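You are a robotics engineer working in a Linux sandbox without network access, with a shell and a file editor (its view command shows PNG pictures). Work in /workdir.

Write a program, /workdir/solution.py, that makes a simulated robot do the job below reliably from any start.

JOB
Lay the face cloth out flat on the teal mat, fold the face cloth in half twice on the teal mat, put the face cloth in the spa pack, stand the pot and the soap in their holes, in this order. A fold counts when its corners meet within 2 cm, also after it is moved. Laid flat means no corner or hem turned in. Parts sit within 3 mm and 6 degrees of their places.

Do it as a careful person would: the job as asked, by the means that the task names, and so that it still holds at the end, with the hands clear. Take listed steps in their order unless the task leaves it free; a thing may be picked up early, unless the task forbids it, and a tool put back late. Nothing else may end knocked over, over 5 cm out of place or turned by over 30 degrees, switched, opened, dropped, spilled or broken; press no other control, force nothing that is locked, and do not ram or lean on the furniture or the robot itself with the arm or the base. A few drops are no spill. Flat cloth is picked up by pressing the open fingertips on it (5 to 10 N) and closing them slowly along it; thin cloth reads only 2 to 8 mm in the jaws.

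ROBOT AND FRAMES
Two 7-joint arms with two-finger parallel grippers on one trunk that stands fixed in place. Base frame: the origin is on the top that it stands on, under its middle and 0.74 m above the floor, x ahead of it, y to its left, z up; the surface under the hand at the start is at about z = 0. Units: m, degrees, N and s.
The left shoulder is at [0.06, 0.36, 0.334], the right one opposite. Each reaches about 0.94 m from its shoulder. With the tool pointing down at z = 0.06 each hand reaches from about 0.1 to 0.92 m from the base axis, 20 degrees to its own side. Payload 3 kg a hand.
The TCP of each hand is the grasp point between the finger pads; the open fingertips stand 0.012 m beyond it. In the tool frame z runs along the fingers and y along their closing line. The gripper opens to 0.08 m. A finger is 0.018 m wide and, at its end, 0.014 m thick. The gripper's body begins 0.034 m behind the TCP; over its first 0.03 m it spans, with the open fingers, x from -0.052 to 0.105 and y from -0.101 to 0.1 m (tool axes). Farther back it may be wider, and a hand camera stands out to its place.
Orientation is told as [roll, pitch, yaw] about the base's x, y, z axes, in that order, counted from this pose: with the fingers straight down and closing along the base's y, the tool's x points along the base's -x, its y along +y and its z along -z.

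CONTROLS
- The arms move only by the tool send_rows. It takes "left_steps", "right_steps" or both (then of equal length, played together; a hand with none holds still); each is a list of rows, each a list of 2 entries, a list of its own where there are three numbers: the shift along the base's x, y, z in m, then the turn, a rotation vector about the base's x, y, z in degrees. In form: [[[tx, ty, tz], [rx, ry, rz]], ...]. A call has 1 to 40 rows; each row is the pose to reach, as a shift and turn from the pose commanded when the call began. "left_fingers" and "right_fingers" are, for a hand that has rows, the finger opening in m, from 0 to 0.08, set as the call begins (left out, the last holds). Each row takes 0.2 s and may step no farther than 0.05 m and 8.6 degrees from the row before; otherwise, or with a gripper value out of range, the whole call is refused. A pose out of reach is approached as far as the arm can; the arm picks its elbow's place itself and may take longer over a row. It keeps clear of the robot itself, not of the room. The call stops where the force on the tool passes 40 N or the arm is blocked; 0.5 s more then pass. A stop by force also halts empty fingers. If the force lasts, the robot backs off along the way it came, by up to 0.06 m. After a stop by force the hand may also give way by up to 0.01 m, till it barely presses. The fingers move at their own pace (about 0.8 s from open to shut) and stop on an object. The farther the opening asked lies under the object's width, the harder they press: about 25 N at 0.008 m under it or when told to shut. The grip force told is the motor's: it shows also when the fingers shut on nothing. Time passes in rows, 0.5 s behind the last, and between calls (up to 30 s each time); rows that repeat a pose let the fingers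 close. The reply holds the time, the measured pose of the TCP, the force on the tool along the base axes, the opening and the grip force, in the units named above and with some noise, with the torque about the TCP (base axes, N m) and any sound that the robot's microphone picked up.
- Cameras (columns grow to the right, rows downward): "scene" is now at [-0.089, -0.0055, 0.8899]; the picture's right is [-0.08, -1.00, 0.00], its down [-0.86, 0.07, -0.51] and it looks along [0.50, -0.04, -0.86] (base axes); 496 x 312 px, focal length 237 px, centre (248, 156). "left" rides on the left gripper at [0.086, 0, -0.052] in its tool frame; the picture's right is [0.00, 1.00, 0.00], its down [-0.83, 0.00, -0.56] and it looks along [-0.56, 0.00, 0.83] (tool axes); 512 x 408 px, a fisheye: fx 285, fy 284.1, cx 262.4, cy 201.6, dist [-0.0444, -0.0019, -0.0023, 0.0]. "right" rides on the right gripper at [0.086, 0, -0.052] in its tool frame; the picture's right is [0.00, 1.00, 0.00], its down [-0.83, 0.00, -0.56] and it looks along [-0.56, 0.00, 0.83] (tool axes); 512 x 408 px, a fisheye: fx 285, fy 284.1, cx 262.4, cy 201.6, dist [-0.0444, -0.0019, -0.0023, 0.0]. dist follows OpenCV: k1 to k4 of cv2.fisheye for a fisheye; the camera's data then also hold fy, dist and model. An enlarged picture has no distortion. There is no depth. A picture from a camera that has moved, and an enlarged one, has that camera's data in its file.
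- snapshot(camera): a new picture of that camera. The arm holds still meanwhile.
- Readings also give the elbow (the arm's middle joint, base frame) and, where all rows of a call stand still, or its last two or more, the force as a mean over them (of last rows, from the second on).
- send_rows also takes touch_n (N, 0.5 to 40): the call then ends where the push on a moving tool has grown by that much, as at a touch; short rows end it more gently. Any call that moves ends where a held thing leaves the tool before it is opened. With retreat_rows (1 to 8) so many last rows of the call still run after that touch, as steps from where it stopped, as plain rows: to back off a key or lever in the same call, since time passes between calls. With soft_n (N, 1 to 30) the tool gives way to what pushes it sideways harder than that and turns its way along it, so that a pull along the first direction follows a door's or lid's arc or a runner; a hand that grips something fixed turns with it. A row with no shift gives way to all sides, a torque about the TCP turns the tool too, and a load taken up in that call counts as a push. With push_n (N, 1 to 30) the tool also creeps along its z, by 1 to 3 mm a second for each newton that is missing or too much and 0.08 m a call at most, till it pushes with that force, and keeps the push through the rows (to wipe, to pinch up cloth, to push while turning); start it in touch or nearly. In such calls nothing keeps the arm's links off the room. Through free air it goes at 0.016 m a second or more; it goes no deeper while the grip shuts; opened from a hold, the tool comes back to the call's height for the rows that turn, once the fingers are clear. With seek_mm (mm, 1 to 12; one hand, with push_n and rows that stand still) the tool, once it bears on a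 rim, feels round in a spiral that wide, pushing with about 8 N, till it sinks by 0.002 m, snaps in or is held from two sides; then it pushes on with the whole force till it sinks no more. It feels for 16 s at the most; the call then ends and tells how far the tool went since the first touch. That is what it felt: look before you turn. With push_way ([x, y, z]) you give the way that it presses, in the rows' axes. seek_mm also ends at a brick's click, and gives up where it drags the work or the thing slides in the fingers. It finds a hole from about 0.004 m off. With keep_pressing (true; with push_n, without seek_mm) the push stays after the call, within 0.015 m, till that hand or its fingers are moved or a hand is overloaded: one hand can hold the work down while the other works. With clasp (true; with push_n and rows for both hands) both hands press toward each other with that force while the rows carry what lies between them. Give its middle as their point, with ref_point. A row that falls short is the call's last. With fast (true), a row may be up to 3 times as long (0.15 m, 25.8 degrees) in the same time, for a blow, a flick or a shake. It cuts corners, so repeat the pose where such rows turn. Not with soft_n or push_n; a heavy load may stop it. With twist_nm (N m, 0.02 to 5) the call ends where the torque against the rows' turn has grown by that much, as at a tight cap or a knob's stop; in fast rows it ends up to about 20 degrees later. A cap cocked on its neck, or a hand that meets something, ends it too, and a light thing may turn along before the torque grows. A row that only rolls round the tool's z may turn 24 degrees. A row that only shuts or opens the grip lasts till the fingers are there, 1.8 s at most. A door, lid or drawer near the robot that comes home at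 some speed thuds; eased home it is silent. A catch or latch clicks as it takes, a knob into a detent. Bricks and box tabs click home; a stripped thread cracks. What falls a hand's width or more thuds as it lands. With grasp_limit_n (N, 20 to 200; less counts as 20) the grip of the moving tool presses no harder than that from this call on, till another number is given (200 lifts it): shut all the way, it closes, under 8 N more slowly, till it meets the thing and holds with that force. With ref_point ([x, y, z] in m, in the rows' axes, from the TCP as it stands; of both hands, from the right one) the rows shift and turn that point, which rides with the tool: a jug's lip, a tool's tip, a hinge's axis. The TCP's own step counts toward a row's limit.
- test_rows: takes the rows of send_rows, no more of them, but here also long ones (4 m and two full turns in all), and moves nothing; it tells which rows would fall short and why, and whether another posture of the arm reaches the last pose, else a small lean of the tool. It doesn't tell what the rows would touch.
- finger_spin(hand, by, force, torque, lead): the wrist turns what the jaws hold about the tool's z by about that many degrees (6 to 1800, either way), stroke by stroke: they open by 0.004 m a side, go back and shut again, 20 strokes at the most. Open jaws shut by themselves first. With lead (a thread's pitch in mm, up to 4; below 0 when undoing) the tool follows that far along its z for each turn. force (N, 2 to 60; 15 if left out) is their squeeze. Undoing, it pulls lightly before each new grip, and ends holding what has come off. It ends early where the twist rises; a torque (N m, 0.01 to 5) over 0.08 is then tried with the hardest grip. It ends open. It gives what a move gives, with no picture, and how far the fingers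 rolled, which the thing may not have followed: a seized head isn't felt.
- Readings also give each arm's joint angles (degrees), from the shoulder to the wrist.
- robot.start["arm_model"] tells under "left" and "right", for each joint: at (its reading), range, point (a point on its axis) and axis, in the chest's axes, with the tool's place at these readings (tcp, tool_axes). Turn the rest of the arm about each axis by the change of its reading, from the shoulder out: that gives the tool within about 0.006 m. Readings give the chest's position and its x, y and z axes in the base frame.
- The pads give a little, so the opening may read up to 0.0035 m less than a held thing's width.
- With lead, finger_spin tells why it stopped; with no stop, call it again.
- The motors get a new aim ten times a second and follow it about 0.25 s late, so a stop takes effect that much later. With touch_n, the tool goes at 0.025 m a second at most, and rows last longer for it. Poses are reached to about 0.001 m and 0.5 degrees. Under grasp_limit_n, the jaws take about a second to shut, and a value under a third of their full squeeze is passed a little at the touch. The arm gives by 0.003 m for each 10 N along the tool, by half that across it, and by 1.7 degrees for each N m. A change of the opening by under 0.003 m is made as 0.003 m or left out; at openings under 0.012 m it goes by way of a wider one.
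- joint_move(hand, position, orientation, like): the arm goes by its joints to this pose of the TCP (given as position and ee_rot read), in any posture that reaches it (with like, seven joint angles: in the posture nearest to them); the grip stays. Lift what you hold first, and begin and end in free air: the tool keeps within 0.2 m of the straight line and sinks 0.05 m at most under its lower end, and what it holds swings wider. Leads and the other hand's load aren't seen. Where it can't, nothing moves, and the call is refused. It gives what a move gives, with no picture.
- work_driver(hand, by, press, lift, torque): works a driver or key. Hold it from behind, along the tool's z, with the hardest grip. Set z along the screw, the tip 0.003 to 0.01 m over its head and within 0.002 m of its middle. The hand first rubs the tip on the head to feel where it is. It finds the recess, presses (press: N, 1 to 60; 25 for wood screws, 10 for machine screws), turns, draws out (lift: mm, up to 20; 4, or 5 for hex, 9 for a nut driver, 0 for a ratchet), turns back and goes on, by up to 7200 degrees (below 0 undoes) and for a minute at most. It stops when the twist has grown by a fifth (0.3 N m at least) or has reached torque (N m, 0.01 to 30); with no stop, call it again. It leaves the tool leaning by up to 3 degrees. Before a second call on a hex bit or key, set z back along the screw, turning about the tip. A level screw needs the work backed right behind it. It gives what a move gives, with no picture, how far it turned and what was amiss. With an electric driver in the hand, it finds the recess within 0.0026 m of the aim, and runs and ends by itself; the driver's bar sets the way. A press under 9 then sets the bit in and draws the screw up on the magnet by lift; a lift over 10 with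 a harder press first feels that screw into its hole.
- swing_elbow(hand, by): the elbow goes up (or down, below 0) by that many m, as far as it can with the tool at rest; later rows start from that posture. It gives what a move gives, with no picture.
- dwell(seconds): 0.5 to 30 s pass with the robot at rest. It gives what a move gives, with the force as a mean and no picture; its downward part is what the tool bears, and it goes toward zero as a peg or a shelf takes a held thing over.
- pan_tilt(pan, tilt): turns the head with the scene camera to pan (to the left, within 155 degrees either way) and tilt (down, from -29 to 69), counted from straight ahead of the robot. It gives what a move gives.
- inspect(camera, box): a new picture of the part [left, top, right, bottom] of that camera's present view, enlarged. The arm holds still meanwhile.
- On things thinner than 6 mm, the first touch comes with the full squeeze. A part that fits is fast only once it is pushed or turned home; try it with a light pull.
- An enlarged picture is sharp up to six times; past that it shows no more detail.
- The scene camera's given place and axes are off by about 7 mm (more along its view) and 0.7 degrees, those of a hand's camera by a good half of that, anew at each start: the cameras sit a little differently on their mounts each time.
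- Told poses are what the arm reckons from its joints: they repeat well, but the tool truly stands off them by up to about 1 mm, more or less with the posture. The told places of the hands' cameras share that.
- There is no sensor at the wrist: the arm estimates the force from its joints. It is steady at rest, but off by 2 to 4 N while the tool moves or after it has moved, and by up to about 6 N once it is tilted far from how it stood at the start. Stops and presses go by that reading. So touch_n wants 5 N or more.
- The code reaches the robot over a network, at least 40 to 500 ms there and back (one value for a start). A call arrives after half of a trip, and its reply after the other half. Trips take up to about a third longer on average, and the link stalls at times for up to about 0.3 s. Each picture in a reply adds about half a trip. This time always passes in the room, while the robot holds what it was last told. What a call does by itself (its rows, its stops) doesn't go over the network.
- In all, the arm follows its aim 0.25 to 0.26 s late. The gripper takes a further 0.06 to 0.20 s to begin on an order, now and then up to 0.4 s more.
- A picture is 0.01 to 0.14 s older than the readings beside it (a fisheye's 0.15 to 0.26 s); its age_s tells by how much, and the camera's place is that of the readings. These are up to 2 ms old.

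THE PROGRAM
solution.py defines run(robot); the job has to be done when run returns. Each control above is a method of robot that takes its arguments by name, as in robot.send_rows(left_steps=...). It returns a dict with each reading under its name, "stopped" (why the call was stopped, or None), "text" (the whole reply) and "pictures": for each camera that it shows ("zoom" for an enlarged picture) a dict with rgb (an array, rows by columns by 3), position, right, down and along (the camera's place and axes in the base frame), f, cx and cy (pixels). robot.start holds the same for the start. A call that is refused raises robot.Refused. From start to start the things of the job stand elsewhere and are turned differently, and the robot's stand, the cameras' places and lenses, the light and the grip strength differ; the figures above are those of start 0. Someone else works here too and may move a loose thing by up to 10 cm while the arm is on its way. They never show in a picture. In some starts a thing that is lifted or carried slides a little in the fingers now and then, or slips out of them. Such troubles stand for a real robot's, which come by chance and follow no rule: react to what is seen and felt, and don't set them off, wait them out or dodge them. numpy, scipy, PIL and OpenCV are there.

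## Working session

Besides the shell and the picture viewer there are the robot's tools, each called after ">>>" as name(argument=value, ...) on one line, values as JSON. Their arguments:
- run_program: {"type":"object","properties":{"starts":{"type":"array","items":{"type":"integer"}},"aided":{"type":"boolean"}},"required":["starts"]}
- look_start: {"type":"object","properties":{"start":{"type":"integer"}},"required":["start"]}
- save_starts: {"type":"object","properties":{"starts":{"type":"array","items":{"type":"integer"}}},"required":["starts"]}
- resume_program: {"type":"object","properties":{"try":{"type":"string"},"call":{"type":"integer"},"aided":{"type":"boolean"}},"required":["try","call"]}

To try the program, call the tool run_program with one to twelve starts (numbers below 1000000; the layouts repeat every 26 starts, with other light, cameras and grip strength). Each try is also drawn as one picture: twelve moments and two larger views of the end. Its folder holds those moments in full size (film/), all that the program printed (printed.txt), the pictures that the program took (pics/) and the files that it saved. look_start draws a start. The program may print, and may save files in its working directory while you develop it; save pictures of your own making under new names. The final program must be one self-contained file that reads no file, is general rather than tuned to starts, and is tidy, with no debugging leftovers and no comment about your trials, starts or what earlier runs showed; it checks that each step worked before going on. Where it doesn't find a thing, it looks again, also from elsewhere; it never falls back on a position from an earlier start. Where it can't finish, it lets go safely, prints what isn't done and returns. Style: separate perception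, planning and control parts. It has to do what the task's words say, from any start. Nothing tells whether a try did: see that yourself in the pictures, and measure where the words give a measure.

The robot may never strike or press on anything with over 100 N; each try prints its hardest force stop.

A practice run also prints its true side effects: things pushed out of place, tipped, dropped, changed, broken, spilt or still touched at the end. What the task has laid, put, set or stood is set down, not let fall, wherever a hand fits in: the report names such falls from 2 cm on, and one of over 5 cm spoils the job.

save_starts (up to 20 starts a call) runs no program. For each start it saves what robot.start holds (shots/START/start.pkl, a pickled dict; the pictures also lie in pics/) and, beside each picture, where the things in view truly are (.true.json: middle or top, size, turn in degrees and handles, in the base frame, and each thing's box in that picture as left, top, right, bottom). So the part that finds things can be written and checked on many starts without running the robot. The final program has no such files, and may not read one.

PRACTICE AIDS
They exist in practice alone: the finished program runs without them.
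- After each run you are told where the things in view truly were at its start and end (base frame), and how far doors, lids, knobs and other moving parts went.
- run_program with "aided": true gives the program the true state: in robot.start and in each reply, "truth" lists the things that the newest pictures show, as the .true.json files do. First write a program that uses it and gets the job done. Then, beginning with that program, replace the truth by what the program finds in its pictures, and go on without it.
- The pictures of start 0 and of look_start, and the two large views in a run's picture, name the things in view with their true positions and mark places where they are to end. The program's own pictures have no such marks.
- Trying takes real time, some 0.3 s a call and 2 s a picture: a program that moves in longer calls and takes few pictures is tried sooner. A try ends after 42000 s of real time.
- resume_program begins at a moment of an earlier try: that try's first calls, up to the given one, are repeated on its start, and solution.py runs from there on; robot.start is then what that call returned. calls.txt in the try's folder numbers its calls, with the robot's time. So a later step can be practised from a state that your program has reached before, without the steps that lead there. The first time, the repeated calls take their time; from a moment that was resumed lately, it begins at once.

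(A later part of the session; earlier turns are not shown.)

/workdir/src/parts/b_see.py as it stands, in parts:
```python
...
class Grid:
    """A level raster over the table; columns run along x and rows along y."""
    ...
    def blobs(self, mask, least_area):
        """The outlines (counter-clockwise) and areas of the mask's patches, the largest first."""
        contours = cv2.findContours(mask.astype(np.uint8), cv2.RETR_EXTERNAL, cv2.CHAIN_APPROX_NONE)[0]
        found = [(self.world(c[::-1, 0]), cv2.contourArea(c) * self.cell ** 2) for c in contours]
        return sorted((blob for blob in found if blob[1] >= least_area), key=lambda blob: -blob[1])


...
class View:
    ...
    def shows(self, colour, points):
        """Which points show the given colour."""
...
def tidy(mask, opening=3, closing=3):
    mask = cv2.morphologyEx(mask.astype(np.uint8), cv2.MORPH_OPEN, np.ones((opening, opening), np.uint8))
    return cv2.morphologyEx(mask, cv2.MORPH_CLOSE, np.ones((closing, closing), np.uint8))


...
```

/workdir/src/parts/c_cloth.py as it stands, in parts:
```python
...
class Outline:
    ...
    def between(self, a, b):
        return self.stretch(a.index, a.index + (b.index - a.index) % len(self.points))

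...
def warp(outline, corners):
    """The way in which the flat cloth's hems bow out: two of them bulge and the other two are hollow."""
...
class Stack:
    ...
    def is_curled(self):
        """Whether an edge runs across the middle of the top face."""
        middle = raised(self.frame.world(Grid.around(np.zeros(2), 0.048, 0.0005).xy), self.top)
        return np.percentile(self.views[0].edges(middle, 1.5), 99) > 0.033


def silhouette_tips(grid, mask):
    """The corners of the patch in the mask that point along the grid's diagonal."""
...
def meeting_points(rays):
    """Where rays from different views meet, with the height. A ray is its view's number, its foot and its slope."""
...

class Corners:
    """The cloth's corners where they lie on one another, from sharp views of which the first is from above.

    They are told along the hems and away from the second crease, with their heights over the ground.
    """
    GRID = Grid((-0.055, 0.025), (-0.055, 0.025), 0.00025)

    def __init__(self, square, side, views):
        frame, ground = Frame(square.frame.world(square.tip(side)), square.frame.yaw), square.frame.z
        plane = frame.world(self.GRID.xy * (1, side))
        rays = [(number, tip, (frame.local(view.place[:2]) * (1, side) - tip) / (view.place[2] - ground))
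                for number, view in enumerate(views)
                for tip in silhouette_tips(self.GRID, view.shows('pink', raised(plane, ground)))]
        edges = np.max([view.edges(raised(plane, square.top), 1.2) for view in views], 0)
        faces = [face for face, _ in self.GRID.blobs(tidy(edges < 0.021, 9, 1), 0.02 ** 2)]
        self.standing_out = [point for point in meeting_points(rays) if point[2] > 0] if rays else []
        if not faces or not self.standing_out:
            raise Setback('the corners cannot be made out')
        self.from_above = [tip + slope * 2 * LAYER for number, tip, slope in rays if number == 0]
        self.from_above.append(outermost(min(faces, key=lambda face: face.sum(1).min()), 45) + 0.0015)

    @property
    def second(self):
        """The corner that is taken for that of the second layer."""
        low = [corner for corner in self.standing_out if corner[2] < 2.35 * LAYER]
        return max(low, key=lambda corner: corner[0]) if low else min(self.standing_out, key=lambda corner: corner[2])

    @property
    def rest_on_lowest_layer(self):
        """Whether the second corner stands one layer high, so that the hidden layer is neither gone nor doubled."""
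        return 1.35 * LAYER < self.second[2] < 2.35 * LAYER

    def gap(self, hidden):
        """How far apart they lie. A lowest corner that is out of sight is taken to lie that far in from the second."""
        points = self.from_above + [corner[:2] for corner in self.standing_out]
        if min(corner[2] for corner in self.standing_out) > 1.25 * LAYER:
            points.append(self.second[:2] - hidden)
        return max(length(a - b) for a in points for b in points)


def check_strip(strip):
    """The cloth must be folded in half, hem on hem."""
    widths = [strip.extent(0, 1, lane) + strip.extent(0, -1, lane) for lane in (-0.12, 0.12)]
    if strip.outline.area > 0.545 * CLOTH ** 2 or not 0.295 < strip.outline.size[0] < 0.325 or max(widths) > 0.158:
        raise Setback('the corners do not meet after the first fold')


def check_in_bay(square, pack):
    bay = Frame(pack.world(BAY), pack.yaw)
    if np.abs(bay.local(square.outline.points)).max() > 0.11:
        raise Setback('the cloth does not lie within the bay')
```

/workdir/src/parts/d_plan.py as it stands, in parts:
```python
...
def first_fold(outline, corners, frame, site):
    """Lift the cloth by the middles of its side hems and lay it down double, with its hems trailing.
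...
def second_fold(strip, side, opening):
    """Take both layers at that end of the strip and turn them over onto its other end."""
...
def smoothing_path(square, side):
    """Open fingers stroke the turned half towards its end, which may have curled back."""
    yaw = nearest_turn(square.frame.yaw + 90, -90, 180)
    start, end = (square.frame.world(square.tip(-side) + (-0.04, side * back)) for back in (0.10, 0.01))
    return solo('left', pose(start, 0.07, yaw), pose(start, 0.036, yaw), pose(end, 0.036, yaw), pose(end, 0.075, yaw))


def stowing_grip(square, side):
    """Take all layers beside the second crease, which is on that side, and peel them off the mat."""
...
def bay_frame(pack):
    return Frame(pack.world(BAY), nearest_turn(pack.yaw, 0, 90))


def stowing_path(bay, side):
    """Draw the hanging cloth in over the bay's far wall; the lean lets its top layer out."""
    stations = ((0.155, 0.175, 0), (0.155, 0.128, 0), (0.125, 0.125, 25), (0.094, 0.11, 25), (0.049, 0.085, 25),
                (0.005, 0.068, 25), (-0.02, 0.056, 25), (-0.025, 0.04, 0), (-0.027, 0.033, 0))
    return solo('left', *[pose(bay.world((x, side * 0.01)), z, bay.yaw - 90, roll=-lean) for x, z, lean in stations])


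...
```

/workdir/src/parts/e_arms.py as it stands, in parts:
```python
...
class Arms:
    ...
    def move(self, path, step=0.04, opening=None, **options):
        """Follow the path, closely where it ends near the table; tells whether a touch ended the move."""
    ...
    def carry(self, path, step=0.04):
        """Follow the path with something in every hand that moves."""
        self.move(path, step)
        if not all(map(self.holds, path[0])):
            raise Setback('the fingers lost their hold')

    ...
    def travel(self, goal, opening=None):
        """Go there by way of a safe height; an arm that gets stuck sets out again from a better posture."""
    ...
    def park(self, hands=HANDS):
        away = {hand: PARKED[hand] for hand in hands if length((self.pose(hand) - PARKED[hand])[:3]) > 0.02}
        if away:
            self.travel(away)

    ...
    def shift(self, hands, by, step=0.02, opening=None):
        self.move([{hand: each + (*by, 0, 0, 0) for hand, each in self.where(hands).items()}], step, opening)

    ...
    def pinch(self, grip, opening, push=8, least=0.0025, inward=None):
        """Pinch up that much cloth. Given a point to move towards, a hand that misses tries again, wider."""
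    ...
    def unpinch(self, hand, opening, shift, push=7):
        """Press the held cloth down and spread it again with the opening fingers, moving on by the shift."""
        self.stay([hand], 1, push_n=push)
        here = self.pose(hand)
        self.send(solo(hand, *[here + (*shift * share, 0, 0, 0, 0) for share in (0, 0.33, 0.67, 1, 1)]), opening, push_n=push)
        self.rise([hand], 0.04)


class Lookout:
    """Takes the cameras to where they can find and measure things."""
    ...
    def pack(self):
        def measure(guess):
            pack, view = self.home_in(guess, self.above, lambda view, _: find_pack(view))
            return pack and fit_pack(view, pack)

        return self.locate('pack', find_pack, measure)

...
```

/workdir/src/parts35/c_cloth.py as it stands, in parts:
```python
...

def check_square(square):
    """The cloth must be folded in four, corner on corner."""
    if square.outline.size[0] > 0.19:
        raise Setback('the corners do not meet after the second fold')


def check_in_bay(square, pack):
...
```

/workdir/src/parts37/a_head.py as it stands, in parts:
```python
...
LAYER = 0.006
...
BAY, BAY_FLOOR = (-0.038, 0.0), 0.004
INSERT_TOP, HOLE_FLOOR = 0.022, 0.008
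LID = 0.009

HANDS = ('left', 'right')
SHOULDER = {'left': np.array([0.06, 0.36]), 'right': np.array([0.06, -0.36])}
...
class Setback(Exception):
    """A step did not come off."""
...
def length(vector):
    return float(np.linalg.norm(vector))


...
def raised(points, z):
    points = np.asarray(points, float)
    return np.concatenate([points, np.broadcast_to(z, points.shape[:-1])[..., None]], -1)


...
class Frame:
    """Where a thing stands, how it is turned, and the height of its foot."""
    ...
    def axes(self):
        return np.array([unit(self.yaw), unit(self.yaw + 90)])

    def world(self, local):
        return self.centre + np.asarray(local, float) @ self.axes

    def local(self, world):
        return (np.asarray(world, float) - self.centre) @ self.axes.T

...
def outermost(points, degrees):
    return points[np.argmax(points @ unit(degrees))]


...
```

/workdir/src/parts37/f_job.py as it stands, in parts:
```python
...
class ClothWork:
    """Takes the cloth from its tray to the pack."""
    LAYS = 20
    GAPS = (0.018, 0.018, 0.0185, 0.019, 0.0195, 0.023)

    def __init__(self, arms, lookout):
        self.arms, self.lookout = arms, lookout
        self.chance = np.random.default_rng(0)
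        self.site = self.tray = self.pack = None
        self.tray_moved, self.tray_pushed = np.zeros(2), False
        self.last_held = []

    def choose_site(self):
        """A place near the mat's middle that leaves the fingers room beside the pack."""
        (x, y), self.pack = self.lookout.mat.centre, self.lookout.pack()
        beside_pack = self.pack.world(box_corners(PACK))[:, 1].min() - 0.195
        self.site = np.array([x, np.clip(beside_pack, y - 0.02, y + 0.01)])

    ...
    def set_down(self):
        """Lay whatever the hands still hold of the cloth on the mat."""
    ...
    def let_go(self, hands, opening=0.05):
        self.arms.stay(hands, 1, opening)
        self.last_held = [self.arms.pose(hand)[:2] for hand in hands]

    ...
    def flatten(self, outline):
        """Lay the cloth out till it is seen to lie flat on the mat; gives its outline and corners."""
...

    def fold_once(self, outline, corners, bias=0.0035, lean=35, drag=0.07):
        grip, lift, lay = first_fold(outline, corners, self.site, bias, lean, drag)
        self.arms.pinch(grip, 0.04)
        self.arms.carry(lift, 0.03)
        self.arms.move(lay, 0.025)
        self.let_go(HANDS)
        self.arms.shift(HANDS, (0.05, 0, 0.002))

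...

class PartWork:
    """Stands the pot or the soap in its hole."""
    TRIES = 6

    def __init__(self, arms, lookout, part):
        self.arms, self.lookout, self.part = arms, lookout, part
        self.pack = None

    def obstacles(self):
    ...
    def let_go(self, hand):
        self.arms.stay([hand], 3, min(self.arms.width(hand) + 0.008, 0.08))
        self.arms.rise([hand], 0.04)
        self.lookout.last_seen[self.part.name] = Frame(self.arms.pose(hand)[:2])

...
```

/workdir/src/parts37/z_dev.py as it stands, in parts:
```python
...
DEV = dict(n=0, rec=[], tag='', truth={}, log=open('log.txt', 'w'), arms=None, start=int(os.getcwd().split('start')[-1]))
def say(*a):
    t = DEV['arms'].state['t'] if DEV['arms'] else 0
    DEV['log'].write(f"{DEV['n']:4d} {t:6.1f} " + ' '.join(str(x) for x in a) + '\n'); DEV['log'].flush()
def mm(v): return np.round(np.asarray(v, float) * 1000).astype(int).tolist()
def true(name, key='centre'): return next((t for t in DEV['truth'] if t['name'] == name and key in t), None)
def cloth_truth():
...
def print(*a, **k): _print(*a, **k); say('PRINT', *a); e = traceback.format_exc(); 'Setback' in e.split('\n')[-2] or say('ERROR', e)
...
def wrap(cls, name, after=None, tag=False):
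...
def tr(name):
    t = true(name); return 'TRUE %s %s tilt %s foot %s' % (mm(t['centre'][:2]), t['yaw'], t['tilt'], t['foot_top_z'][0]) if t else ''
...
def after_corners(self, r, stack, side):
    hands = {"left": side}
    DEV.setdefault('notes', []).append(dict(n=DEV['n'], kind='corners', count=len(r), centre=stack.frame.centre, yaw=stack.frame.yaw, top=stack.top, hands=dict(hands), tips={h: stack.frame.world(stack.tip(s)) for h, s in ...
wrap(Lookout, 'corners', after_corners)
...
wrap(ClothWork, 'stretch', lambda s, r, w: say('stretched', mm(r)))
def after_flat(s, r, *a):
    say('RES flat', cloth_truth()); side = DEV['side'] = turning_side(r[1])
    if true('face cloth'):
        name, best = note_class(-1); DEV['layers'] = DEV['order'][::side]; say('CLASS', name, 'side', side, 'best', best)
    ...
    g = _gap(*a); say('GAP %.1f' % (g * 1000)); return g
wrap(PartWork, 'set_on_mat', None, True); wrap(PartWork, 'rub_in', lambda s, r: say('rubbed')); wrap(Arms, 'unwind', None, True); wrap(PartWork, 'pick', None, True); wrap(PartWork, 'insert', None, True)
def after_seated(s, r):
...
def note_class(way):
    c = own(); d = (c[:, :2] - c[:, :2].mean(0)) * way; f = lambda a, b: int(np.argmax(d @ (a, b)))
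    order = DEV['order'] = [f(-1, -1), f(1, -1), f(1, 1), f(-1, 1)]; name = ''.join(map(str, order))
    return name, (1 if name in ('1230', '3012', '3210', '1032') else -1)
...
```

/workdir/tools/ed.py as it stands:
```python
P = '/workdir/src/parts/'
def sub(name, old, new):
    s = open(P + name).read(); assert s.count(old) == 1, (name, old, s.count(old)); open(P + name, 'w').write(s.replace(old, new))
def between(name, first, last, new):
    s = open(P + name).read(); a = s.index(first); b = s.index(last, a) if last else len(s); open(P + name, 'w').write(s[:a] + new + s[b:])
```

```bash
cd /workdir; PYTHONPATH=tools python3 - <<'EOF'
from ed import *
sub('a_head.py', "LID = 0.009\n", "LID = 0.009\nFOLD_TOLERANCE = 0.02\n")
sub('f_job.py', "    GAPS = (0.018, 0.018, 0.0185, 0.019, 0.0195, 0.023)\n", "    GAP_LIMITS = (0.0185, 0.0185, 0.019, 0.019, 0.0195, 0.0195, FOLD_TOLERANCE, np.inf, np.inf)\n")
between('f_job.py', '    def fold_once', 'class PartWork', '''    def fold_once(self, outline, corners, frame):
        """Fold the flat cloth in half; gives the frame in which the strip should then lie."""
        grip, lift, lay = first_fold(outline, corners, frame, self.site)
        strip = Frame(self.site, 180 * round(frame.yaw / 180))
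        self.arms.pinch(grip, 0.04)
        self.arms.carry(lift, 0.03)
        self.arms.move(lay, 0.025)
        self.let_go(HANDS)
        self.arms.shift(HANDS, raised(-0.05 * strip.axes[0], 0.002))
        return strip

    def fold_twice(self, place, side):
        """Check the first fold and make the second; gives the frame in which the square should then lie."""
        for opening in (0.052, 0.06):
            strip = self.lookout.strip(place)
            check_strip(strip)
            self.arms.park(['right'])
            grip, path = second_fold(strip, side, opening)
            try:
                self.arms.pinch(grip, opening, 10, least=0.0068)
            except Setback:
                continue
            self.arms.move(path, 0.02)
            self.let_go(['left'], opening + 0.018)
            return Frame(strip.frame.world((0, -side * 0.085)), strip.frame.yaw)
        raise Setback('the fingers do not catch both layers of the strip')

    def smooth(self, square, side):
        above, down, along, up = smoothing_path(square, side)
        self.arms.travel(above, 0.04)
        self.arms.move([down], 0.012)
        self.arms.move([along], 0.005)
        self.arms.move([up])

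    def settle(self, place, side, limit):
        """Stroke the square smooth till its corners are seen to meet; gives its frame and the gap that is left."""
        for strokes_left in (2, 1, 0):
            square = self.lookout.square(place)
            check_square(square)
            gap = np.inf if square.is_curled() else self.lookout.corners(square, -side).gap_on_mat()
            if gap < min(limit, FOLD_TOLERANCE) or not strokes_left:
                break
            self.smooth(square, side)
            place = square.frame
        if gap > limit:
            raise Setback('the corners do not meet after the second fold')
        return square.frame, gap

    def stow(self, place, side):
        """Take the square into the pack; gives the frame in which it should then lie."""
        self.pack = self.lookout.pack()
        bay = bay_frame(self.pack)
        grip, peel = stowing_grip(self.lookout.square(place), side)
        over, *draw = stowing_path(bay, side)
        self.arms.pinch(grip, 0.08, 12, least=0.012)
        self.arms.carry([*peel, over], 0.035)
        self.arms.move(draw, 0.015)
        self.arms.unpinch('left', 0.06, -0.012 * bay.axes[0])
        return Frame(bay.centre, bay.yaw + side * 90, BAY_FLOOR)

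    def check_stowed(self, place, side, limit):
        """The square must lie in the bay and still be folded; gives the gap between its corners."""
        self.pack = self.lookout.pack()
        square = self.lookout.square(place)
        check_square(square)
        check_in_bay(square, self.pack)
        gap = self.lookout.corners(square, -side).gap_in_pack()
        if gap > limit:
            raise Setback('the corners do not meet in the pack')
        return gap

    def carry_out(self):
        """Flatten, fold, fold and stow; whatever comes out badly sends the cloth back to the first step.

        The first rounds leave a margin for errors of sight, and the last ones keep the folds as they come.
        """
        self.choose_site()
        trouble = None
        for limit in self.GAP_LIMITS:
            outline, corners = self.flatten(trouble and self.lookout.cloth(self.site)[0])
            frame, side = folding_order(outline, corners)
            try:
                place = self.fold_twice(self.fold_once(outline, corners, frame), side)
                place, gap = self.settle(place, side, limit)
                gap = max(gap, self.check_stowed(self.stow(place, side), side, limit))
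            except Setback as setback:
                trouble = setback
                self.set_down()
                continue
            if gap > FOLD_TOLERANCE:
                print('Not done: the cloth is in the pack, but its corners are not seen to meet within 2 cm')
            return
        raise trouble


''')
between('c_cloth.py', 'class Corners', 'def check_strip', '''class Corners:
    """The cloth's corners where they lie on one another, from sharp views of which the first is from above.

    They are told along the hems and away from the second crease, with their heights over the ground.
    """
    GRID = Grid((-0.055, 0.025), (-0.055, 0.025), 0.00025)

    def __init__(self, square, side, views):
        frame, ground = Frame(square.frame.world(square.tip(side)), square.frame.yaw), square.frame.z
        plane = frame.world(self.GRID.xy * (1, side))
        rays = [(number, tip, (frame.local(view.place[:2]) * (1, side) - tip) / (view.place[2] - ground))
                for number, view in enumerate(views)
                for tip in silhouette_tips(self.GRID, view.shows('pink', raised(plane, ground)))]
        edges = np.max([view.edges(raised(plane, square.top), 1.2) for view in views], 0)
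        faces = [face for face, _ in self.GRID.blobs(tidy(edges < 0.021, 9, 1), 0.02 ** 2)]
        self.standing_out = [point for point in meeting_points(rays) if point[2] > 0] if rays else []
        self.from_above = [tip + slope * 2 * LAYER for number, tip, slope in rays if number == 0]
        self.top = outermost(min(faces, key=lambda face: face.sum(1).min()), 45) + 0.0015 if faces else None

    @property
    def are_made_out(self):
        return self.top is not None and len(self.standing_out) > 0

    @property
    def second(self):
        """The corner that is taken for that of the second layer."""
        low = [corner for corner in self.standing_out if corner[2] < 2.35 * LAYER]
        return max(low, key=lambda corner: corner[0]) if low else min(self.standing_out, key=lambda corner: corner[2])

    def gap(self, hidden):
        """How far apart they lie. A lowest corner that is out of sight is taken to lie that far in from the second."""
        points = [self.top, *self.from_above, *(corner[:2] for corner in self.standing_out)]
        if min(corner[2] for corner in self.standing_out) > 1.25 * LAYER:
            points.append(self.second[:2] - hidden)
        return max(length(a - b) for a in points for b in points)

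    def gap_on_mat(self):
        return self.gap((0.004, 0.008)) if self.are_made_out else np.inf

    def gap_in_pack(self):
        """The wall may have turned the lowest corner under; the second one then stands too high or too low."""
        is_sound = self.are_made_out and 1.35 * LAYER < self.second[2] < 2.35 * LAYER
        return self.gap((0.010, 0.004)) if is_sound else np.inf


''')
sub('c_cloth.py', 'def check_in_bay', '''def check_square(square):
    if square.outline.size[0] > 0.19:
        raise Setback('the cloth is not folded to a square')


def check_in_bay''')
between('z_dev.py', 'def after_flat', "wrap(PartWork, 'set_on_mat'", '''wrap(ClothWork, 'flatten', lambda s, r, *a: say('RES flat', cloth_truth()))
_order = folding_order
def folding_order(outline, corners):
    frame, side = _order(outline, corners); DEV['side'] = side; way = int(np.sign(frame.axes[0][0]))
    if true('face cloth'):
        name, best = note_class(way); DEV['layers'] = DEV['order'][::side]; say('CLASS', name, 'side', side, 'way', way, 'layers', DEV['layers'], 'warp', mm(warp(outline, corners)))
    return frame, side
for _n in ('fold_once', 'fold_twice', 'smooth', 'stow'): wrap(ClothWork, _n, None, True)
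wrap(ClothWork, 'check_stowed', lambda s, r, *a: say('RES ACCEPTED', tr('spa pack')))
for _n in ('gap_on_mat', 'gap_in_pack'): wrap(Corners, _n, lambda s, r: say('GAP %.1f' % (r * 1000), 'heights', sorted(round(k[2] * 1000, 1) for k in s.standing_out)))
''')
sub('z_dev.py', "kind='corners', count=len(r),", "kind='corners', count=4,")
EOF
cat > src/x38.py <<'EOF'


# ---- experiment 38 ----
class Late(Exception): pass
_check, _again, _part = ClothWork.check_stowed, Lookout.cloth, PartWork.carry_out
def check(self, *a):
    gap = _check(self, *a)
    if self.arms.state['t'] < 380 and DEV['start'] % 3: raise Setback('forced redo')
    return gap
def cloth(self, near):
    if self.arms.state['t'] > 800 and DEV['tag'] != 'fold_once': raise Late('out of time')
    return _again(self, near)
def part(self):
    if self.arms.state['t'] > 900: raise Late('out of time')
    _part(self)
ClothWork.check_stowed, Lookout.cloth, PartWork.carry_out = check, cloth, part
EOF
tools/build.sh src/parts/z_dev.py src/x38.py; for s in 0 3; do timeout 280 python3 tools/dry.py $s 2>&1 | tail -5; grep -v "TXT\|gather\|carried" /tmp/dry_start$s/log.txt | cut -c1-170 | sed -n 1,60p; done
```

```text
1947 solution.py
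dry ok 443 744
Not done: lay out, fold and stow the cloth (the cloth does not lie flat)
Not done: stand the pot in its hole
Not done: stand the soap in its hole
   0    0.0 >> survey
  13    7.7 mat [500.1, -110.0] -0.0 z0.0 None
  18   17.9 pack [579.1, 244.1] 85.0 z0.0 
  18   17.9 >> lay_from_tray
  23   23.7 tray [299.4, -377.8] 67.5 z0.0 True 
  31   43.5 tray [297.1, -411.7] 67.5 z0.0 True 
  40   56.9 pinch l [243, -340, 15] w4.0 g20
  49   68.7 pinch r [378, -395, 15] w4.0 g20
  52   75.4 stretched 286
  59   82.8 cloth area 0.755 corners [([614, -254], 90), ([614, 44], 90), ([386, 44], 90), ([386, -254], 90)]  TRUE open 1.00 top 20 sides [300, 300, 300, 300] mid [500, 
  59   82.8 >> lay_again
  64   88.6 pinch l [407, 28, 15] w4.0 g20 r [407, -238, 15] w4.0 g20
  72   99.5 cloth area 0.983 corners [([654, -249], 90), ([643, 48], 95), ([347, 38], 91), ([357, -259], 91)] flat TRUE open 1.00 top 20 sides [300, 300, 300, 300] mid [5
  72   99.5 RES flat TRUE open 1.00 top 20 sides [300, 300, 300, 300] mid [500, -105]
  72   99.5 CLASS 2301 side -1 way -1 layers [1, 0, 3, 2] warp [0, 0]
  72   99.5 >> fold_once
  76  105.3 pinch l [492, 25, 15] w4.0 g20 r [501, -236, 15] w4.0 g20
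  80  114.3 >> fold_twice
  84  116.4 cloth area 0.496 corners [([589, -257], 89), ([589, 46], 91), ([441, 45], 92), ([442, -256], 89)]  TRUE open 0.50 top 20 c0-c3 [0, -300, 0] c1-c2 [0, -300, 0]
  84  116.4 RES fold1 size [304, 147] area 0.493 at [515.5, -105.0] 180.0 z0.0 w [146, 146] TRUE open 0.50 top 20 c0-c3 [0, -300, 0] c1-c2 [0, -300, 0]
  84  116.4 STR final                  2301 top 20 side -1 bottom [-80, -2] moving [-10, -2] still [-10, -2]
  89  126.1 pinch l [502, 16, 15] w9.0 g20
  94  136.8 stack 4 size [160, 154] area 0.271 at [515.5, -180.0] 180.0 z0.0  TRUE open 0.28 top 20 x [-5, 5, 5, -5] y [5, 5, -15, 5] z [5, 5, 5, 5] SPREAD 22
  94  136.8 LAY mat     top 20 at [-70, 70] x [-10, 0, 0, -10] u [0, 0, 0, 20] z [5, 5, 5, 5] S 22
 111  149.1 GAP 9.9 heights [np.float64(21.0)]
 111  149.1 >> stow
 115  154.9 pack [579.0, 244.0] 85.0 z0.0 
 118  160.0 stack 4 size [160, 154] area 0.271 at [515.5, -180.0] 180.0 z0.0  TRUE open 0.28 top 20 x [-5, 5, 5, -5] y [5, 5, -15, 5] z [5, 5, 5, 5] SPREAD 22
 118  160.0 LAY mat     top 20 at [-70, 70] x [-10, 0, 0, -10] u [0, 0, 0, 20] z [5, 5, 5, 5] S 22
 122  165.6 pinch l [495, -139, 15] w16.0 g20
 130  183.8 pack [579.0, 244.0] 85.0 z0.0 
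 133  188.9 stack 5 size [159, 154] area 0.268 at [575.9, 206.1] -95.0 z4.0  TRUE open 0.28 top 20 x [-5, 5, 5, -5] y [5, 5, -15, 5] z [5, 5, 5, 5] SPREAD 22
 133  188.9 LAY pack    top 20 at [64, 76] x [-1, 0, 0, 19] u [10, 0, 0, 12] z [5, 5, 5, 5] S 22
 149  195.3 GAP inf heights [np.float64(17.0)]
 149  195.3 SETBACK the corners do not meet in the pack
 158  204.0 cloth area 0.301 corners [([648, 115], 90), ([664, 283], 89), ([502, 296], 92), ([487, 130], 88)]  TRUE open 0.28 top 20 x [-5, 5, 5, -5] y [5, 5, -15, 5] z [
 158  204.0 >> lay_again
 158  204.0 >> draw_out
 163  210.8 pinch l [639, 261, 15] w9.0 g20
 163  210.8 >> drape
 175  228.8 cloth area 0.301 corners [([648, 115], 90), ([664, 283], 89), ([502, 296], 92), ([487, 130], 88)]  TRUE open 0.28 top 20 x [-5, 5, 5, -5] y [5, 5, -15, 5] z [
 175  228.8 >> lay_again
 175  228.8 >> draw_out
 180  235.6 pinch l [639, 261, 15] w9.0 g20
 180  235.6 >> drape
 192  253.6 cloth area 0.301 corners [([648, 115], 90), ([664, 283], 89), ([502, 296], 92), ([487, 130], 88)]  TRUE open 0.28 top 20 x [-5, 5, 5, -5] y [5, 5, -15, 5] z [
 192  253.6 >> draw_out
 197  262.6 pinch l [628, 141, 15] w9.0 g20
 197  262.6 >> drape
 209  280.2 cloth area 0.301 corners [([648, 115], 90), ([664, 283], 89), ([502, 296], 92), ([487, 130], 88)]  TRUE open 0.28 top 20 x [-5, 5, 5, -5] y [5, 5, -15, 5] z [
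 209  280.2 >> lay_again
 209  280.2 >> draw_out
 214  289.2 pinch l [628, 141, 15] w9.0 g20
 214  289.2 >> drape
 226  306.8 cloth area 0.301 corners [([648, 115], 90), ([664, 283], 89), ([502, 296], 92), ([487, 130], 88)]  TRUE open 0.28 top 20 x [-5, 5, 5, -5] y [5, 5, -15, 5] z [
 226  306.8 >> lay_again
 226  306.8 >> draw_out
 231  313.6 pinch l [639, 261, 15] w9.0 g20
 231  313.6 >> drape
 243  331.6 cloth area 0.301 corners [([648, 115], 90), ([664, 283], 89), ([502, 296], 92), ([487, 130], 88)]  TRUE open 0.28 top 20 x [-5, 5, 5, -5] y [5, 5, -15, 5] z [
dry ok 443 749
Not done: lay out, fold and stow the cloth (the cloth does not lie flat)
Not done: stand the pot in its hole
Not done: stand the soap in its hole
   0    0.0 >> survey
  13    7.7 mat [500.0, -10.1] 0.0 z0.0 None
  18   17.9 pack [579.1, 343.0] 87.0 z0.0 
  18   17.9 >> lay_from_tray
  23   23.3 tray [412.1, -245.3] 129.0 z0.0 True 
  31   42.7 tray [449.1, -335.2] 129.0 z0.0 True 
  40   55.9 pinch l [361, -348, 15] w4.0 g20
  49   69.7 pinch r [475, -255, 15] w4.0 g20
  52   77.6 stretched 286
  59   85.0 cloth area 0.757 corners [([614, -155], 88), ([614, 144], 90), ([386, 145], 89), ([386, -155], 88)]  TRUE open 1.00 top 20 sides [300, 300, 300, 300] mid [500
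  59   85.0 >> lay_again
  64   90.8 pinch l [407, 129, 15] w4.0 g20 r [407, -139, 15] w4.0 g20
  72  101.7 cloth area 0.983 corners [([654, -149], 90), ([643, 149], 93), ([346, 139], 89), ([357, -159], 92)] flat TRUE open 1.00 top 20 sides [300, 300, 300, 300] mid 
  72  101.7 RES flat TRUE open 1.00 top 20 sides [300, 300, 300, 300] mid [500, -5]
  72  101.7 CLASS 0123 side -1 way 1 layers [3, 2, 1, 0] warp [0, 0]
  72  101.7 >> fold_once
  76  107.5 pinch l [499, 126, 15] w4.0 g20 r [508, -136, 15] w4.0 g20
  80  116.5 >> fold_twice
  84  118.8 cloth area 0.496 corners [([589, -156], 89), ([589, 146], 90), ([441, 146], 89), ([442, -157], 88)]  TRUE open 0.50 top 20 c0-c3 [0, -300, 0] c1-c2 [0, -300, 
  84  118.8 RES fold1 size [304, 147] area 0.492 at [514.5, -5.0] 0.0 z0.0 w [146, 146] TRUE open 0.50 top 20 c0-c3 [0, -300, 0] c1-c2 [0, -300, 0]
  84  118.8 STR final                  0123 top 20 side -1 bottom [70, 0] moving [-10, -2] still [-10, -2]
  89  128.5 pinch l [528, -127, 15] w9.0 g20
  97  140.7 stack 4 size [159, 154] area 0.272 at [515.0, -80.0] 0.0 z0.0  TRUE open 0.28 top 20 x [-5, 5, 5, -5] y [5, 5, -15, 5] z [5, 5, 5, 5] SPREAD 22
  97  140.7 LAY mat     top 20 at [80, -90] x [-10, 0, 0, -10] u [20, 0, 20, 20] z [5, 5, 5, 5] S 22
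 113  147.1 GAP 10.3 heights [np.float64(22.0)]
 113  147.1 >> stow
 116  150.2 pack [579.1, 343.0] 87.0 z0.0 
 119  155.3 stack 4 size [160, 154] area 0.271 at [515.0, -80.0] 0.0 z0.0  TRUE open 0.28 top 20 x [-5, 5, 5, -5] y [5, 5, -15, 5] z [5, 5, 5, 5] SPREAD 22
 119  155.3 LAY mat     top 20 at [80, -90] x [-10, 0, 0, -10] u [20, 0, 20, 20] z [5, 5, 5, 5] S 22
 123  164.9 pinch l [535, -121, 15] w16.0 g20
 131  182.9 pack [579.1, 343.0] 87.0 z0.0 
 134  188.0 stack 5 size [158, 154] area 0.268 at [577.2, 305.1] -92.9 z4.0  TRUE open 0.28 top 20 x [-5, 5, 5, -5] y [5, 5, -15, 5] z [5, 5, 5, 5] SPREAD 22
 134  188.0 LAY pack    top 20 at [86, 84] x [-19, 0, -20, -19] u [-11, 0, -1, -11] z [5, 5, 5, 5] S 22
 150  194.4 GAP inf heights [np.float64(16.8)]
 150  194.4 SETBACK the corners do not meet in the pack
 159  203.1 cloth area 0.300 corners [([654, 219], 92), ([662, 384], 91), ([500, 393], 88), ([490, 226], 85)]  TRUE open 0.28 top 20 x [-5, 5, 5, -5] y [5, 5, -15, 5] z [
 159  203.1 >> lay_again
 159  203.1 >> draw_out
 164  209.9 pinch l [638, 361, 15] w9.0 g20
 164  209.9 >> drape
 176  228.3 cloth area 0.300 corners [([654, 219], 92), ([662, 384], 91), ([500, 393], 88), ([490, 226], 85)]  TRUE open 0.28 top 20 x [-5, 5, 5, -5] y [5, 5, -15, 5] z [
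 176  228.3 >> lay_again
 176  228.3 >> draw_out
 181  235.1 pinch l [638, 361, 15] w9.0 g20
 181  235.1 >> drape
 193  253.5 cloth area 0.300 corners [([654, 219], 92), ([662, 384], 91), ([500, 393], 88), ([490, 226], 85)]  TRUE open 0.28 top 20 x [-5, 5, 5, -5] y [5, 5, -15, 5] z [
 193  253.5 >> draw_out
 198  262.5 pinch l [632, 243, 15] w9.0 g20
 198  262.5 >> drape
 210  280.3 cloth area 0.300 corners [([654, 219], 92), ([662, 384], 91), ([500, 393], 88), ([490, 226], 85)]  TRUE open 0.28 top 20 x [-5, 5, 5, -5] y [5, 5, -15, 5] z [
 210  280.3 >> lay_again
 210  280.3 >> draw_out
 215  289.3 pinch l [632, 243, 15] w9.0 g20
 215  289.3 >> drape
 227  307.1 cloth area 0.300 corners [([654, 219], 92), ([662, 384], 91), ([500, 393], 88), ([490, 226], 85)]  TRUE open 0.28 top 20 x [-5, 5, 5, -5] y [5, 5, -15, 5] z [
 227  307.1 >> lay_again
 227  307.1 >> draw_out
 232  313.9 pinch l [638, 361, 15] w9.0 g20
 232  313.9 >> drape
 244  332.3 cloth area 0.300 corners [([654, 219], 92), ([662, 384], 91), ([500, 393], 88), ([490, 226], 85)]  TRUE open 0.28 top 20 x [-5, 5, 5, -5] y [5, 5, -15, 5] z [
```

```bash
cd /workdir; for s in 190 194; do echo == $s; grep -v "TXT\|gather\|carried\|LAY\|stack" runs/037_start$s/log.txt | awk '$2>250' | cut -c1-190 | sed 's/corners \[/[/; s/TRUE open/T/' ; done | head -170
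```

```text
== 190
 148  250.2 GAP 15.4
 148  250.2 RES ACCEPTED TRUE [565, 345] 88.0 tilt 0 foot 0.0
 148  250.2 SETBACK forced redo
 157  263.6 cloth area 0.266 [([653, 224], 87), ([638, 381], 86), ([484, 380], 79), ([495, 218], 94)]  T 0.26 top 41 x [0, 3, -9, 5] y [5, -2, 1, -3] z [11, 21, 25, 9] SPREAD
 157  263.6 >> lay_again
 157  263.6 >> draw_out
 162  274.6 pinch l [625, 246, 29] w9.0 g23
 162  274.6 >> drape
 169  288.1 cloth area 0.216 [([384, -97], 108), ([515, -4], 88), ([463, 63], 143), ([436, 73], 128), ([313, 16], 93)]  T 0.25 top 72 x [11, -10, -11, 10] y [8, 6, 9, -21] z 
 169  288.1 >> lay_again
 169  288.1 >> draw_out
 183  316.4 pinch l [471, -5, 27] w9.4 g23
 183  316.4 >> drape
 190  329.7 cloth area 0.374 [([581, -92], 101), ([565, 3], 91), ([490, 32], 20), ([426, 39], 114), ([330, 76], 74), ([297, 12], 124), ([286, -16], 103)]  T 0.41 top 36 c0-c3
 190  329.7 >> lay_again
 195  339.8 pinch l [343, 45, 16] w4.3 g23 r [551, -83, 18] w3.6 g23
 197  346.0 stretched 305
 204  355.0 cloth area 0.374 [([623, -182], 79), ([689, -128], 90), ([620, 179], 68), ([496, 91], 101), ([469, 48], 112)]  T 0.41 top 30 c0-c3 [118, 87, -1] c1-c2 [-130, 93, 
 204  355.0 >> lay_again
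 226  393.8 SETBACK the fingers caught too little of the cloth
 230  397.1 cloth area 0.382 [([633, -184], 88), ([698, -119], 87), ([589, 183], 67), ([485, 82], 106), ([459, 40], 109)]  T 0.42 top 29 c0-c3 [101, 92, -3] c1-c2 [-143, 80, 
 230  397.1 >> draw_out
 238  416.2 pinch l [668, -106, 17] w6.1 g5
 238  416.2 >> drape
 245  430.6 cloth area 0.308 [([530, -112], 87), ([672, 45], 89), ([546, 30], 154), ([322, -27], 87), ([445, -37], 122)]  T 0.35 top 54 c0-c3 [126, -16, -1] c1-c2 [197, -79, 
 245  430.6 >> lay_again
 250  445.1 pinch l [653, 19, 18] w6.5 g12 r [354, -20, 16] w5.4 g16
 252  452.0 stretched 306
 259  461.5 cloth area 0.543 [([577, -15], 89), ([388, 220], 78), ([344, -199], 47)]  T 0.57 top 29 c0-c3 [-188, 231, 0] c1-c2 [191, 229, -3]
 259  461.5 >> lay_again
 266  476.9 pinch l [382, 192, 20] w3.6 g23 r [552, -15, 16] w7.2 g4
 274  490.0 cloth area 0.970 [([659, -148], 89), ([661, 147], 78), ([368, 148], 87), ([359, -156], 87)] flat T 1.00 top 10 sides [296, 292, 301, 301] mid [512, -2]
 274  490.0 RES flat T 1.00 top 10 sides [296, 292, 301, 301] mid [512, -2]
 274  490.0 CLASS 0123 side -1 best -1
 274  490.0 VAR fold1 (0.0035, 35, 0.07)
 274  490.0 >> fold_once
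 278  499.9 pinch l [513, 125, 16] w4.3 g23 r [506, -134, 16] w4.7 g23
 282  509.7 >> fold_twice
 286  512.8 cloth area 0.499 [([578, -155], 86), ([584, 136], 87), ([438, 158], 90), ([422, -153], 89)]  T 0.52 top 17 c0-c3 [11, 302, 6] c1-c2 [11, 300, 2]
 286  512.8 RES fold1 size [311, 161] area 0.495 at [498.9, -0.3] 178.6 z0.0 w [150, 148] T 0.52 top 17 c0-c3 [11, 302, 6] c1-c2 [11, 300, 2]
 286  512.8 STR final                  0123 top 17 side -1 bottom [64, 5] moving [-5, 10] still [-5, 8]
 291  527.3 pinch l [494, 125, 18] w10.8 g23
 312  553.0 GAP 22.9
 312  553.0 >> smooth
 335  581.1 GAP 22.3
 335  581.1 >> smooth
 358  608.2 GAP 22.6
 358  608.2 SETBACK the corners do not meet after the second fold
 359  611.8 SETBACK a pose is out of reach
 359  611.8 >> unwind
 361  616.0 >> unwind
 367  624.5 cloth area 0.259 [([572, -144], 90), ([571, 5], 99), ([415, 14], 106), ([418, -133], 98)]  T 0.28 top 37 x [-1, -1, -1, 4] y [11, -4, -8, 1] z [22, 17, 8, 3] SPRE
 367  624.5 >> lay_again
 367  624.5 >> draw_out
 373  635.6 pinch l [546, -18, 25] w6.5 g16
 373  635.6 >> drape
 380  648.5 cloth area 0.301 [([499, -48], 96), ([516, -18], 78), ([513, 75], 118), ([390, 99], 119), ([353, -93], 98)]  T 0.32 top 60 x [-17, 10, 19, -12] y [-28, -50, 40, 3
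 380  648.5 >> lay_again
 380  648.5 >> draw_out
 386  659.0 pinch l [471, -28, 23] w2.9 g23
 386  659.0 >> drape
 393  671.6 cloth area 0.280 [([617, -19], 98), ([481, 81], 119), ([391, 16], 5), ([366, 17], 22)]  T 0.31 top 49 c0-c3 [115, -82, -28] c1-c2 [104, -53, -24]
 393  671.6 >> draw_out
 415  714.2 pinch l [562, -18, 25] w6.5 g14
 415  714.2 >> drape
 422  727.3 cloth area 0.268 [([541, -43], 119), ([549, -3], 118), ([486, 87], 101), ([409, 112], 90), ([347, 15], 114), ([426, -85], 114)]  T 0.30 top 54 c0-c3 [-47, -8, 15]
 422  727.3 >> lay_again
 422  727.3 >> draw_out
 428  738.9 pinch l [512, -27, 24] w8.3 g23
 428  738.9 >> drape
 435  752.1 cloth area 0.266 [([521, 51], 44), ([413, 92], 101), ([338, 42], 163), ([286, -27], 93)]  T 0.31 top 43 c0-c3 [13, -13, -1] c1-c2 [-181, -10, -2]
 435  752.1 >> lay_again
 435  752.1 >> draw_out
 441  765.3 pinch l [491, 35, 19] w4.7 g23
 441  765.3 >> drape
 448  778.8 cloth area 0.351 [([568, -107], 94), ([655, -21], 77), ([611, 45], 141), ([585, 71], 123), ([324, 11], 56)]  T 0.39 top 35 c0-c3 [60, -90, 3] c1-c2 [290, 32, -13]
 448  778.8 >> lay_again
 454  789.5 pinch l [598, 21, 20] w8.3 g18 r [370, 4, 19] w7.9 g22
 456  795.8 stretched 234
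 463  806.1 cloth area 0.457 [([345, -165], 55), ([606, 152], 47), ([339, 129], 86)]  T 0.51 top 28 c0-c3 [223, 40, 3] c1-c2 [-7, 295, 1]
 463  806.1 >> lay_again
 468  816.2 pinch l [362, 113, 20] w8.3 g21 r [361, -102, 20] w8.6 g13
 470  821.9 stretched 220
 473  828.2 PRINT Not done: lay out, fold and stow the cloth (out of time) Not done: stand the pot in its hole Not done: stand the soap in its hole
 473  828.2 ERROR Traceback (most recent call last):
    outline, corners = self.flatten(trouble and self.lookout.cloth(self.site)[0])
    r = f(self, *a, **k)
    outline = self.lookout.cloth(self.site)[0]
    if self.arms.state['t'] > 820 and DEV['tag'] != 'fold_twice': raise Late('out of time')
<run_path>.Late: out of time
 473  828.2 >> restore_tray
 474  832.0 END real 5959 s
== 194
 158  257.9 cloth area 0.269 [([685, 235], 89), ([640, 398], 92), ([494, 361], 76), ([532, 207], 103)]  T 0.26 top 39 x [-1, 4, -8, 5] y [9, -2, -4, -3] z [11, 18, 26, 7] SPR
 158  257.9 >> lay_again
 158  257.9 >> draw_out
 165  273.6 pinch l [652, 253, 29] w6.0 g9
 165  273.6 >> drape
 172  286.7 cloth area 0.388 [([569, -133], 99), ([608, 16], 75), ([425, 86], 84), ([316, 14], 101)]  T 0.42 top 36 c0-c3 [17, 12, 0] c1-c2 [48, -51, 18]
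 172  286.7 >> lay_again
 177  295.8 pinch l [417, 60, 18] w4.2 g28 r [550, -108, 20] w3.2 g34
 179  301.9 stretched 305
 186  310.2 cloth area 0.358 [([646, -191], 93), ([673, 131], 68), ([567, 93], 100), ([496, -98], 83), ([530, -165], 81)]  T 0.37 top 34 c0-c3 [32, -66, 4] c1-c2 [-39, -26, -
 186  310.2 >> lay_again
 191  319.0 pinch l [593, 70, 24] w7.5 g25 r [626, -167, 19] w8.8 g25
 193  324.0 stretched 250
 200  333.6 cloth area 0.473 [([652, -156], 98), ([694, 140], 92), ([551, 162], 64), ([543, 127], 141), ([512, -51], 87), ([535, -164], 78)]  T 0.50 top 27 c0-c3 [23, -112, 5
 200  333.6 >> lay_again
 205  343.9 pinch l [672, 126, 18] w7.3 g25 r [633, -136, 18] w8.5 g26
 213  357.4 cloth area 0.548 [([665, -151], 101), ([658, 147], 93), ([521, 163], 88), ([502, -136], 85), ([542, -179], 76)]  T 0.58 top 29 c0-c3 [42, -44, 5] c1-c2 [-13, -42,
 213  357.4 >> lay_again
 220  372.0 pinch l [541, 145, 16] w6.1 g4 r [526, -121, 19] w7.2 g4
 228  383.7 cloth area 0.976 [([637, -176], 80), ([649, 127], 83), ([350, 144], 84), ([336, -154], 80)] flat T 1.00 top 9 sides [300, 301, 295, 296] mid [493, -14]
 228  383.7 RES flat T 1.00 top 9 sides [300, 301, 295, 296] mid [493, -14]
 228  383.7 CLASS 1230 side 1 best 1
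 228  383.7 VAR fold1 (0.0035, 35, 0.07)
 228  383.7 >> fold_once
 232  392.4 pinch l [496, 116, 16] w4.4 g34 r [485, -147, 16] w4.3 g34
 236  401.6 >> fold_twice
 240  404.8 cloth area 0.518 [([578, -153], 88), ([583, 145], 86), ([428, 147], 91), ([425, -146], 108)]  T 0.55 top 25 c0-c3 [24, -7, 3] c1-c2 [11, -8, 0]
 240  404.8 RES fold1 size [308, 167] area 0.515 at [495.9, -5.4] 179.0 z0.0 w [149, 153] T 0.55 top 25 c0-c3 [24, -7, 3] c1-c2 [11, -8, 0]
 240  404.8 STR final                  1230 top 25 side 1 bottom [49, 5] moving [-24, 7] still [-11, 8]
 245  418.7 pinch l [487, -130, 19] w9.7 g32
 266  441.9 GAP 28.4
 266  441.9 >> smooth
 289  468.1 GAP 21.3
 289  468.1 >> smooth
 312  493.6 GAP 21.1
 312  493.6 SETBACK the corners do not meet after the second fold
 316  498.1 cloth area 0.270 [([445, -26], 139), ([575, -14], 103), ([577, 131], 84), ([413, 127], 85), ([405, -12], 90)]  T 0.29 top 42 x [1, 10, -2, -9] y [-11, -2, 5, 8] z
 316  498.1 >> lay_again
 316  498.1 >> draw_out
 322  509.1 pinch l [551, 6, 25] w6.9 g18
 322  509.1 >> drape
 329  521.7 cloth area 0.258 [([511, -82], 108), ([501, 19], 90), ([404, 72], 118), ([369, -109], 122)]  T 0.29 top 45 x [-15, -1, 12, 6] y [32, -30, -24, 22] z [9, 3, 3, 3] 
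 329  521.7 >> lay_again
 329  521.7 >> draw_out
 335  533.4 pinch l [484, -64, 22] w6.4 g27
 335  533.4 >> drape
 342  546.7 cloth area 0.323 [([577, -81], 91), ([508, 18], 113), ([361, 67], 97), ([329, -74], 109)]  T 0.36 top 45 c0-c3 [-25, -13, -17] c1-c2 [17, -43, 6]
 342  546.7 >> lay_again
 344  546.7 >> draw_out
 350  558.4 pinch l [489, -10, 26] w7.2 g21
 350  558.4 >> drape
 357  571.3 cloth area 0.371 [([616, -42], 87), ([622, 30], 90), ([339, 16], 83), ([441, -121], 116)]  T 0.41 top 44 c0-c3 [-1, -18, -12] c1-c2 [7, 67, 10]
 357  571.3 >> lay_again
 363  583.0 pinch l [590, 3, 17] w4.6 g34 r [368, 0, 25] w4.2 g34
 365  590.8 stretched 284
 372  600.0 cloth area 0.556 [([554, 74], 86), ([367, 113], 88), ([318, 79], 107), ([356, -174], 102), ([455, -202], 78)]  T 0.58 top 53 c0-c3 [-18, -28, -32] c1-c2 [186, -39
 372  600.0 >> lay_again
 385  624.2 pinch l [522, 52, 16] w4.3 g34 r [438, -173, 22] w7.0 g10
 387  629.7 stretched 273
 388  631.2 SETBACK the fingers lost their hold
 390  635.3 >> drape
 397  647.2 cloth area 0.336 [([576, -127], 90), ([615, -18], 103), ([600, 27], 124), ([559, 61], 98), ([372, 26], 91), ([347, -4], 104)]  T 0.37 top 39 c0-c3 [-31, 4, 5] c1-
 397  647.2 >> draw_out
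 403  658.5 pinch l [544, 30, 22] w3.2 g22
 403  658.5 >> drape
 410  673.1 cloth area 0.352 [([645, -85], 97), ([628, 47], 94), ([484, 75], 108), ([342, -5], 88), ([351, -64], 99)]  T 0.38 top 44 c0-c3 [12, 25, -19] c1-c2 [128, 114, 0]
 410  673.1 >> lay_again
 429  707.4 pinch l [633, -65, 23] w5.1 g34 r [391, -35, 21] w8.3 g11
 431  713.9 stretched 275
 438  722.4 cloth area 0.481 [([647, -181], 99), ([661, 93], 131), ([649, 144], 124), ([610, 181], 72), ([539, 99], 108), ([451, -80], 85), ([605, -187], 102)]  T 0.51 top 32
 438  722.4 >> lay_again
 443  731.2 pinch l [619, 152, 17] w4.0 g34 r [479, -77, 16] w7.8 g22
 445  736.5 stretched 278
 446  737.4 SETBACK the fingers lost their hold
 448  741.7 >> drape
 455  753.0 cloth area 0.458 [([729, -115], 123), ([550, 110], 84), ([336, -25], 61), ([671, -135], 105)]  T 0.52 top 31 c0-c3 [-215, -118, 2] c1-c2 [-235, 94, 16]
```

```bash
cd /workdir; PYTHONPATH=tools python3 - <<'EOF'
from ed import *
sub('f_job.py', "LAYS = 20", "LAYS = 30")
sub('z_dev.py', "sorted(round(k[2] * 1000, 1) for k in s.standing_out)", "sorted(round(float(k[2]) * 1000, 1) for k in s.standing_out)")
EOF
cp -r src/parts src/parts38; tools/build.sh src/parts/z_dev.py src/x38.py; timeout 250 python3 tools/dry.py 5 2>&1 | tail -4; grep -c DEVERR /tmp/dry_start5/log.txt
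```

```text
1947 solution.py
dry ok 479 809
Not done: lay out, fold and stow the cloth (out of time)
Not done: stand the pot in its hole
Not done: stand the soap in its hole
0
```

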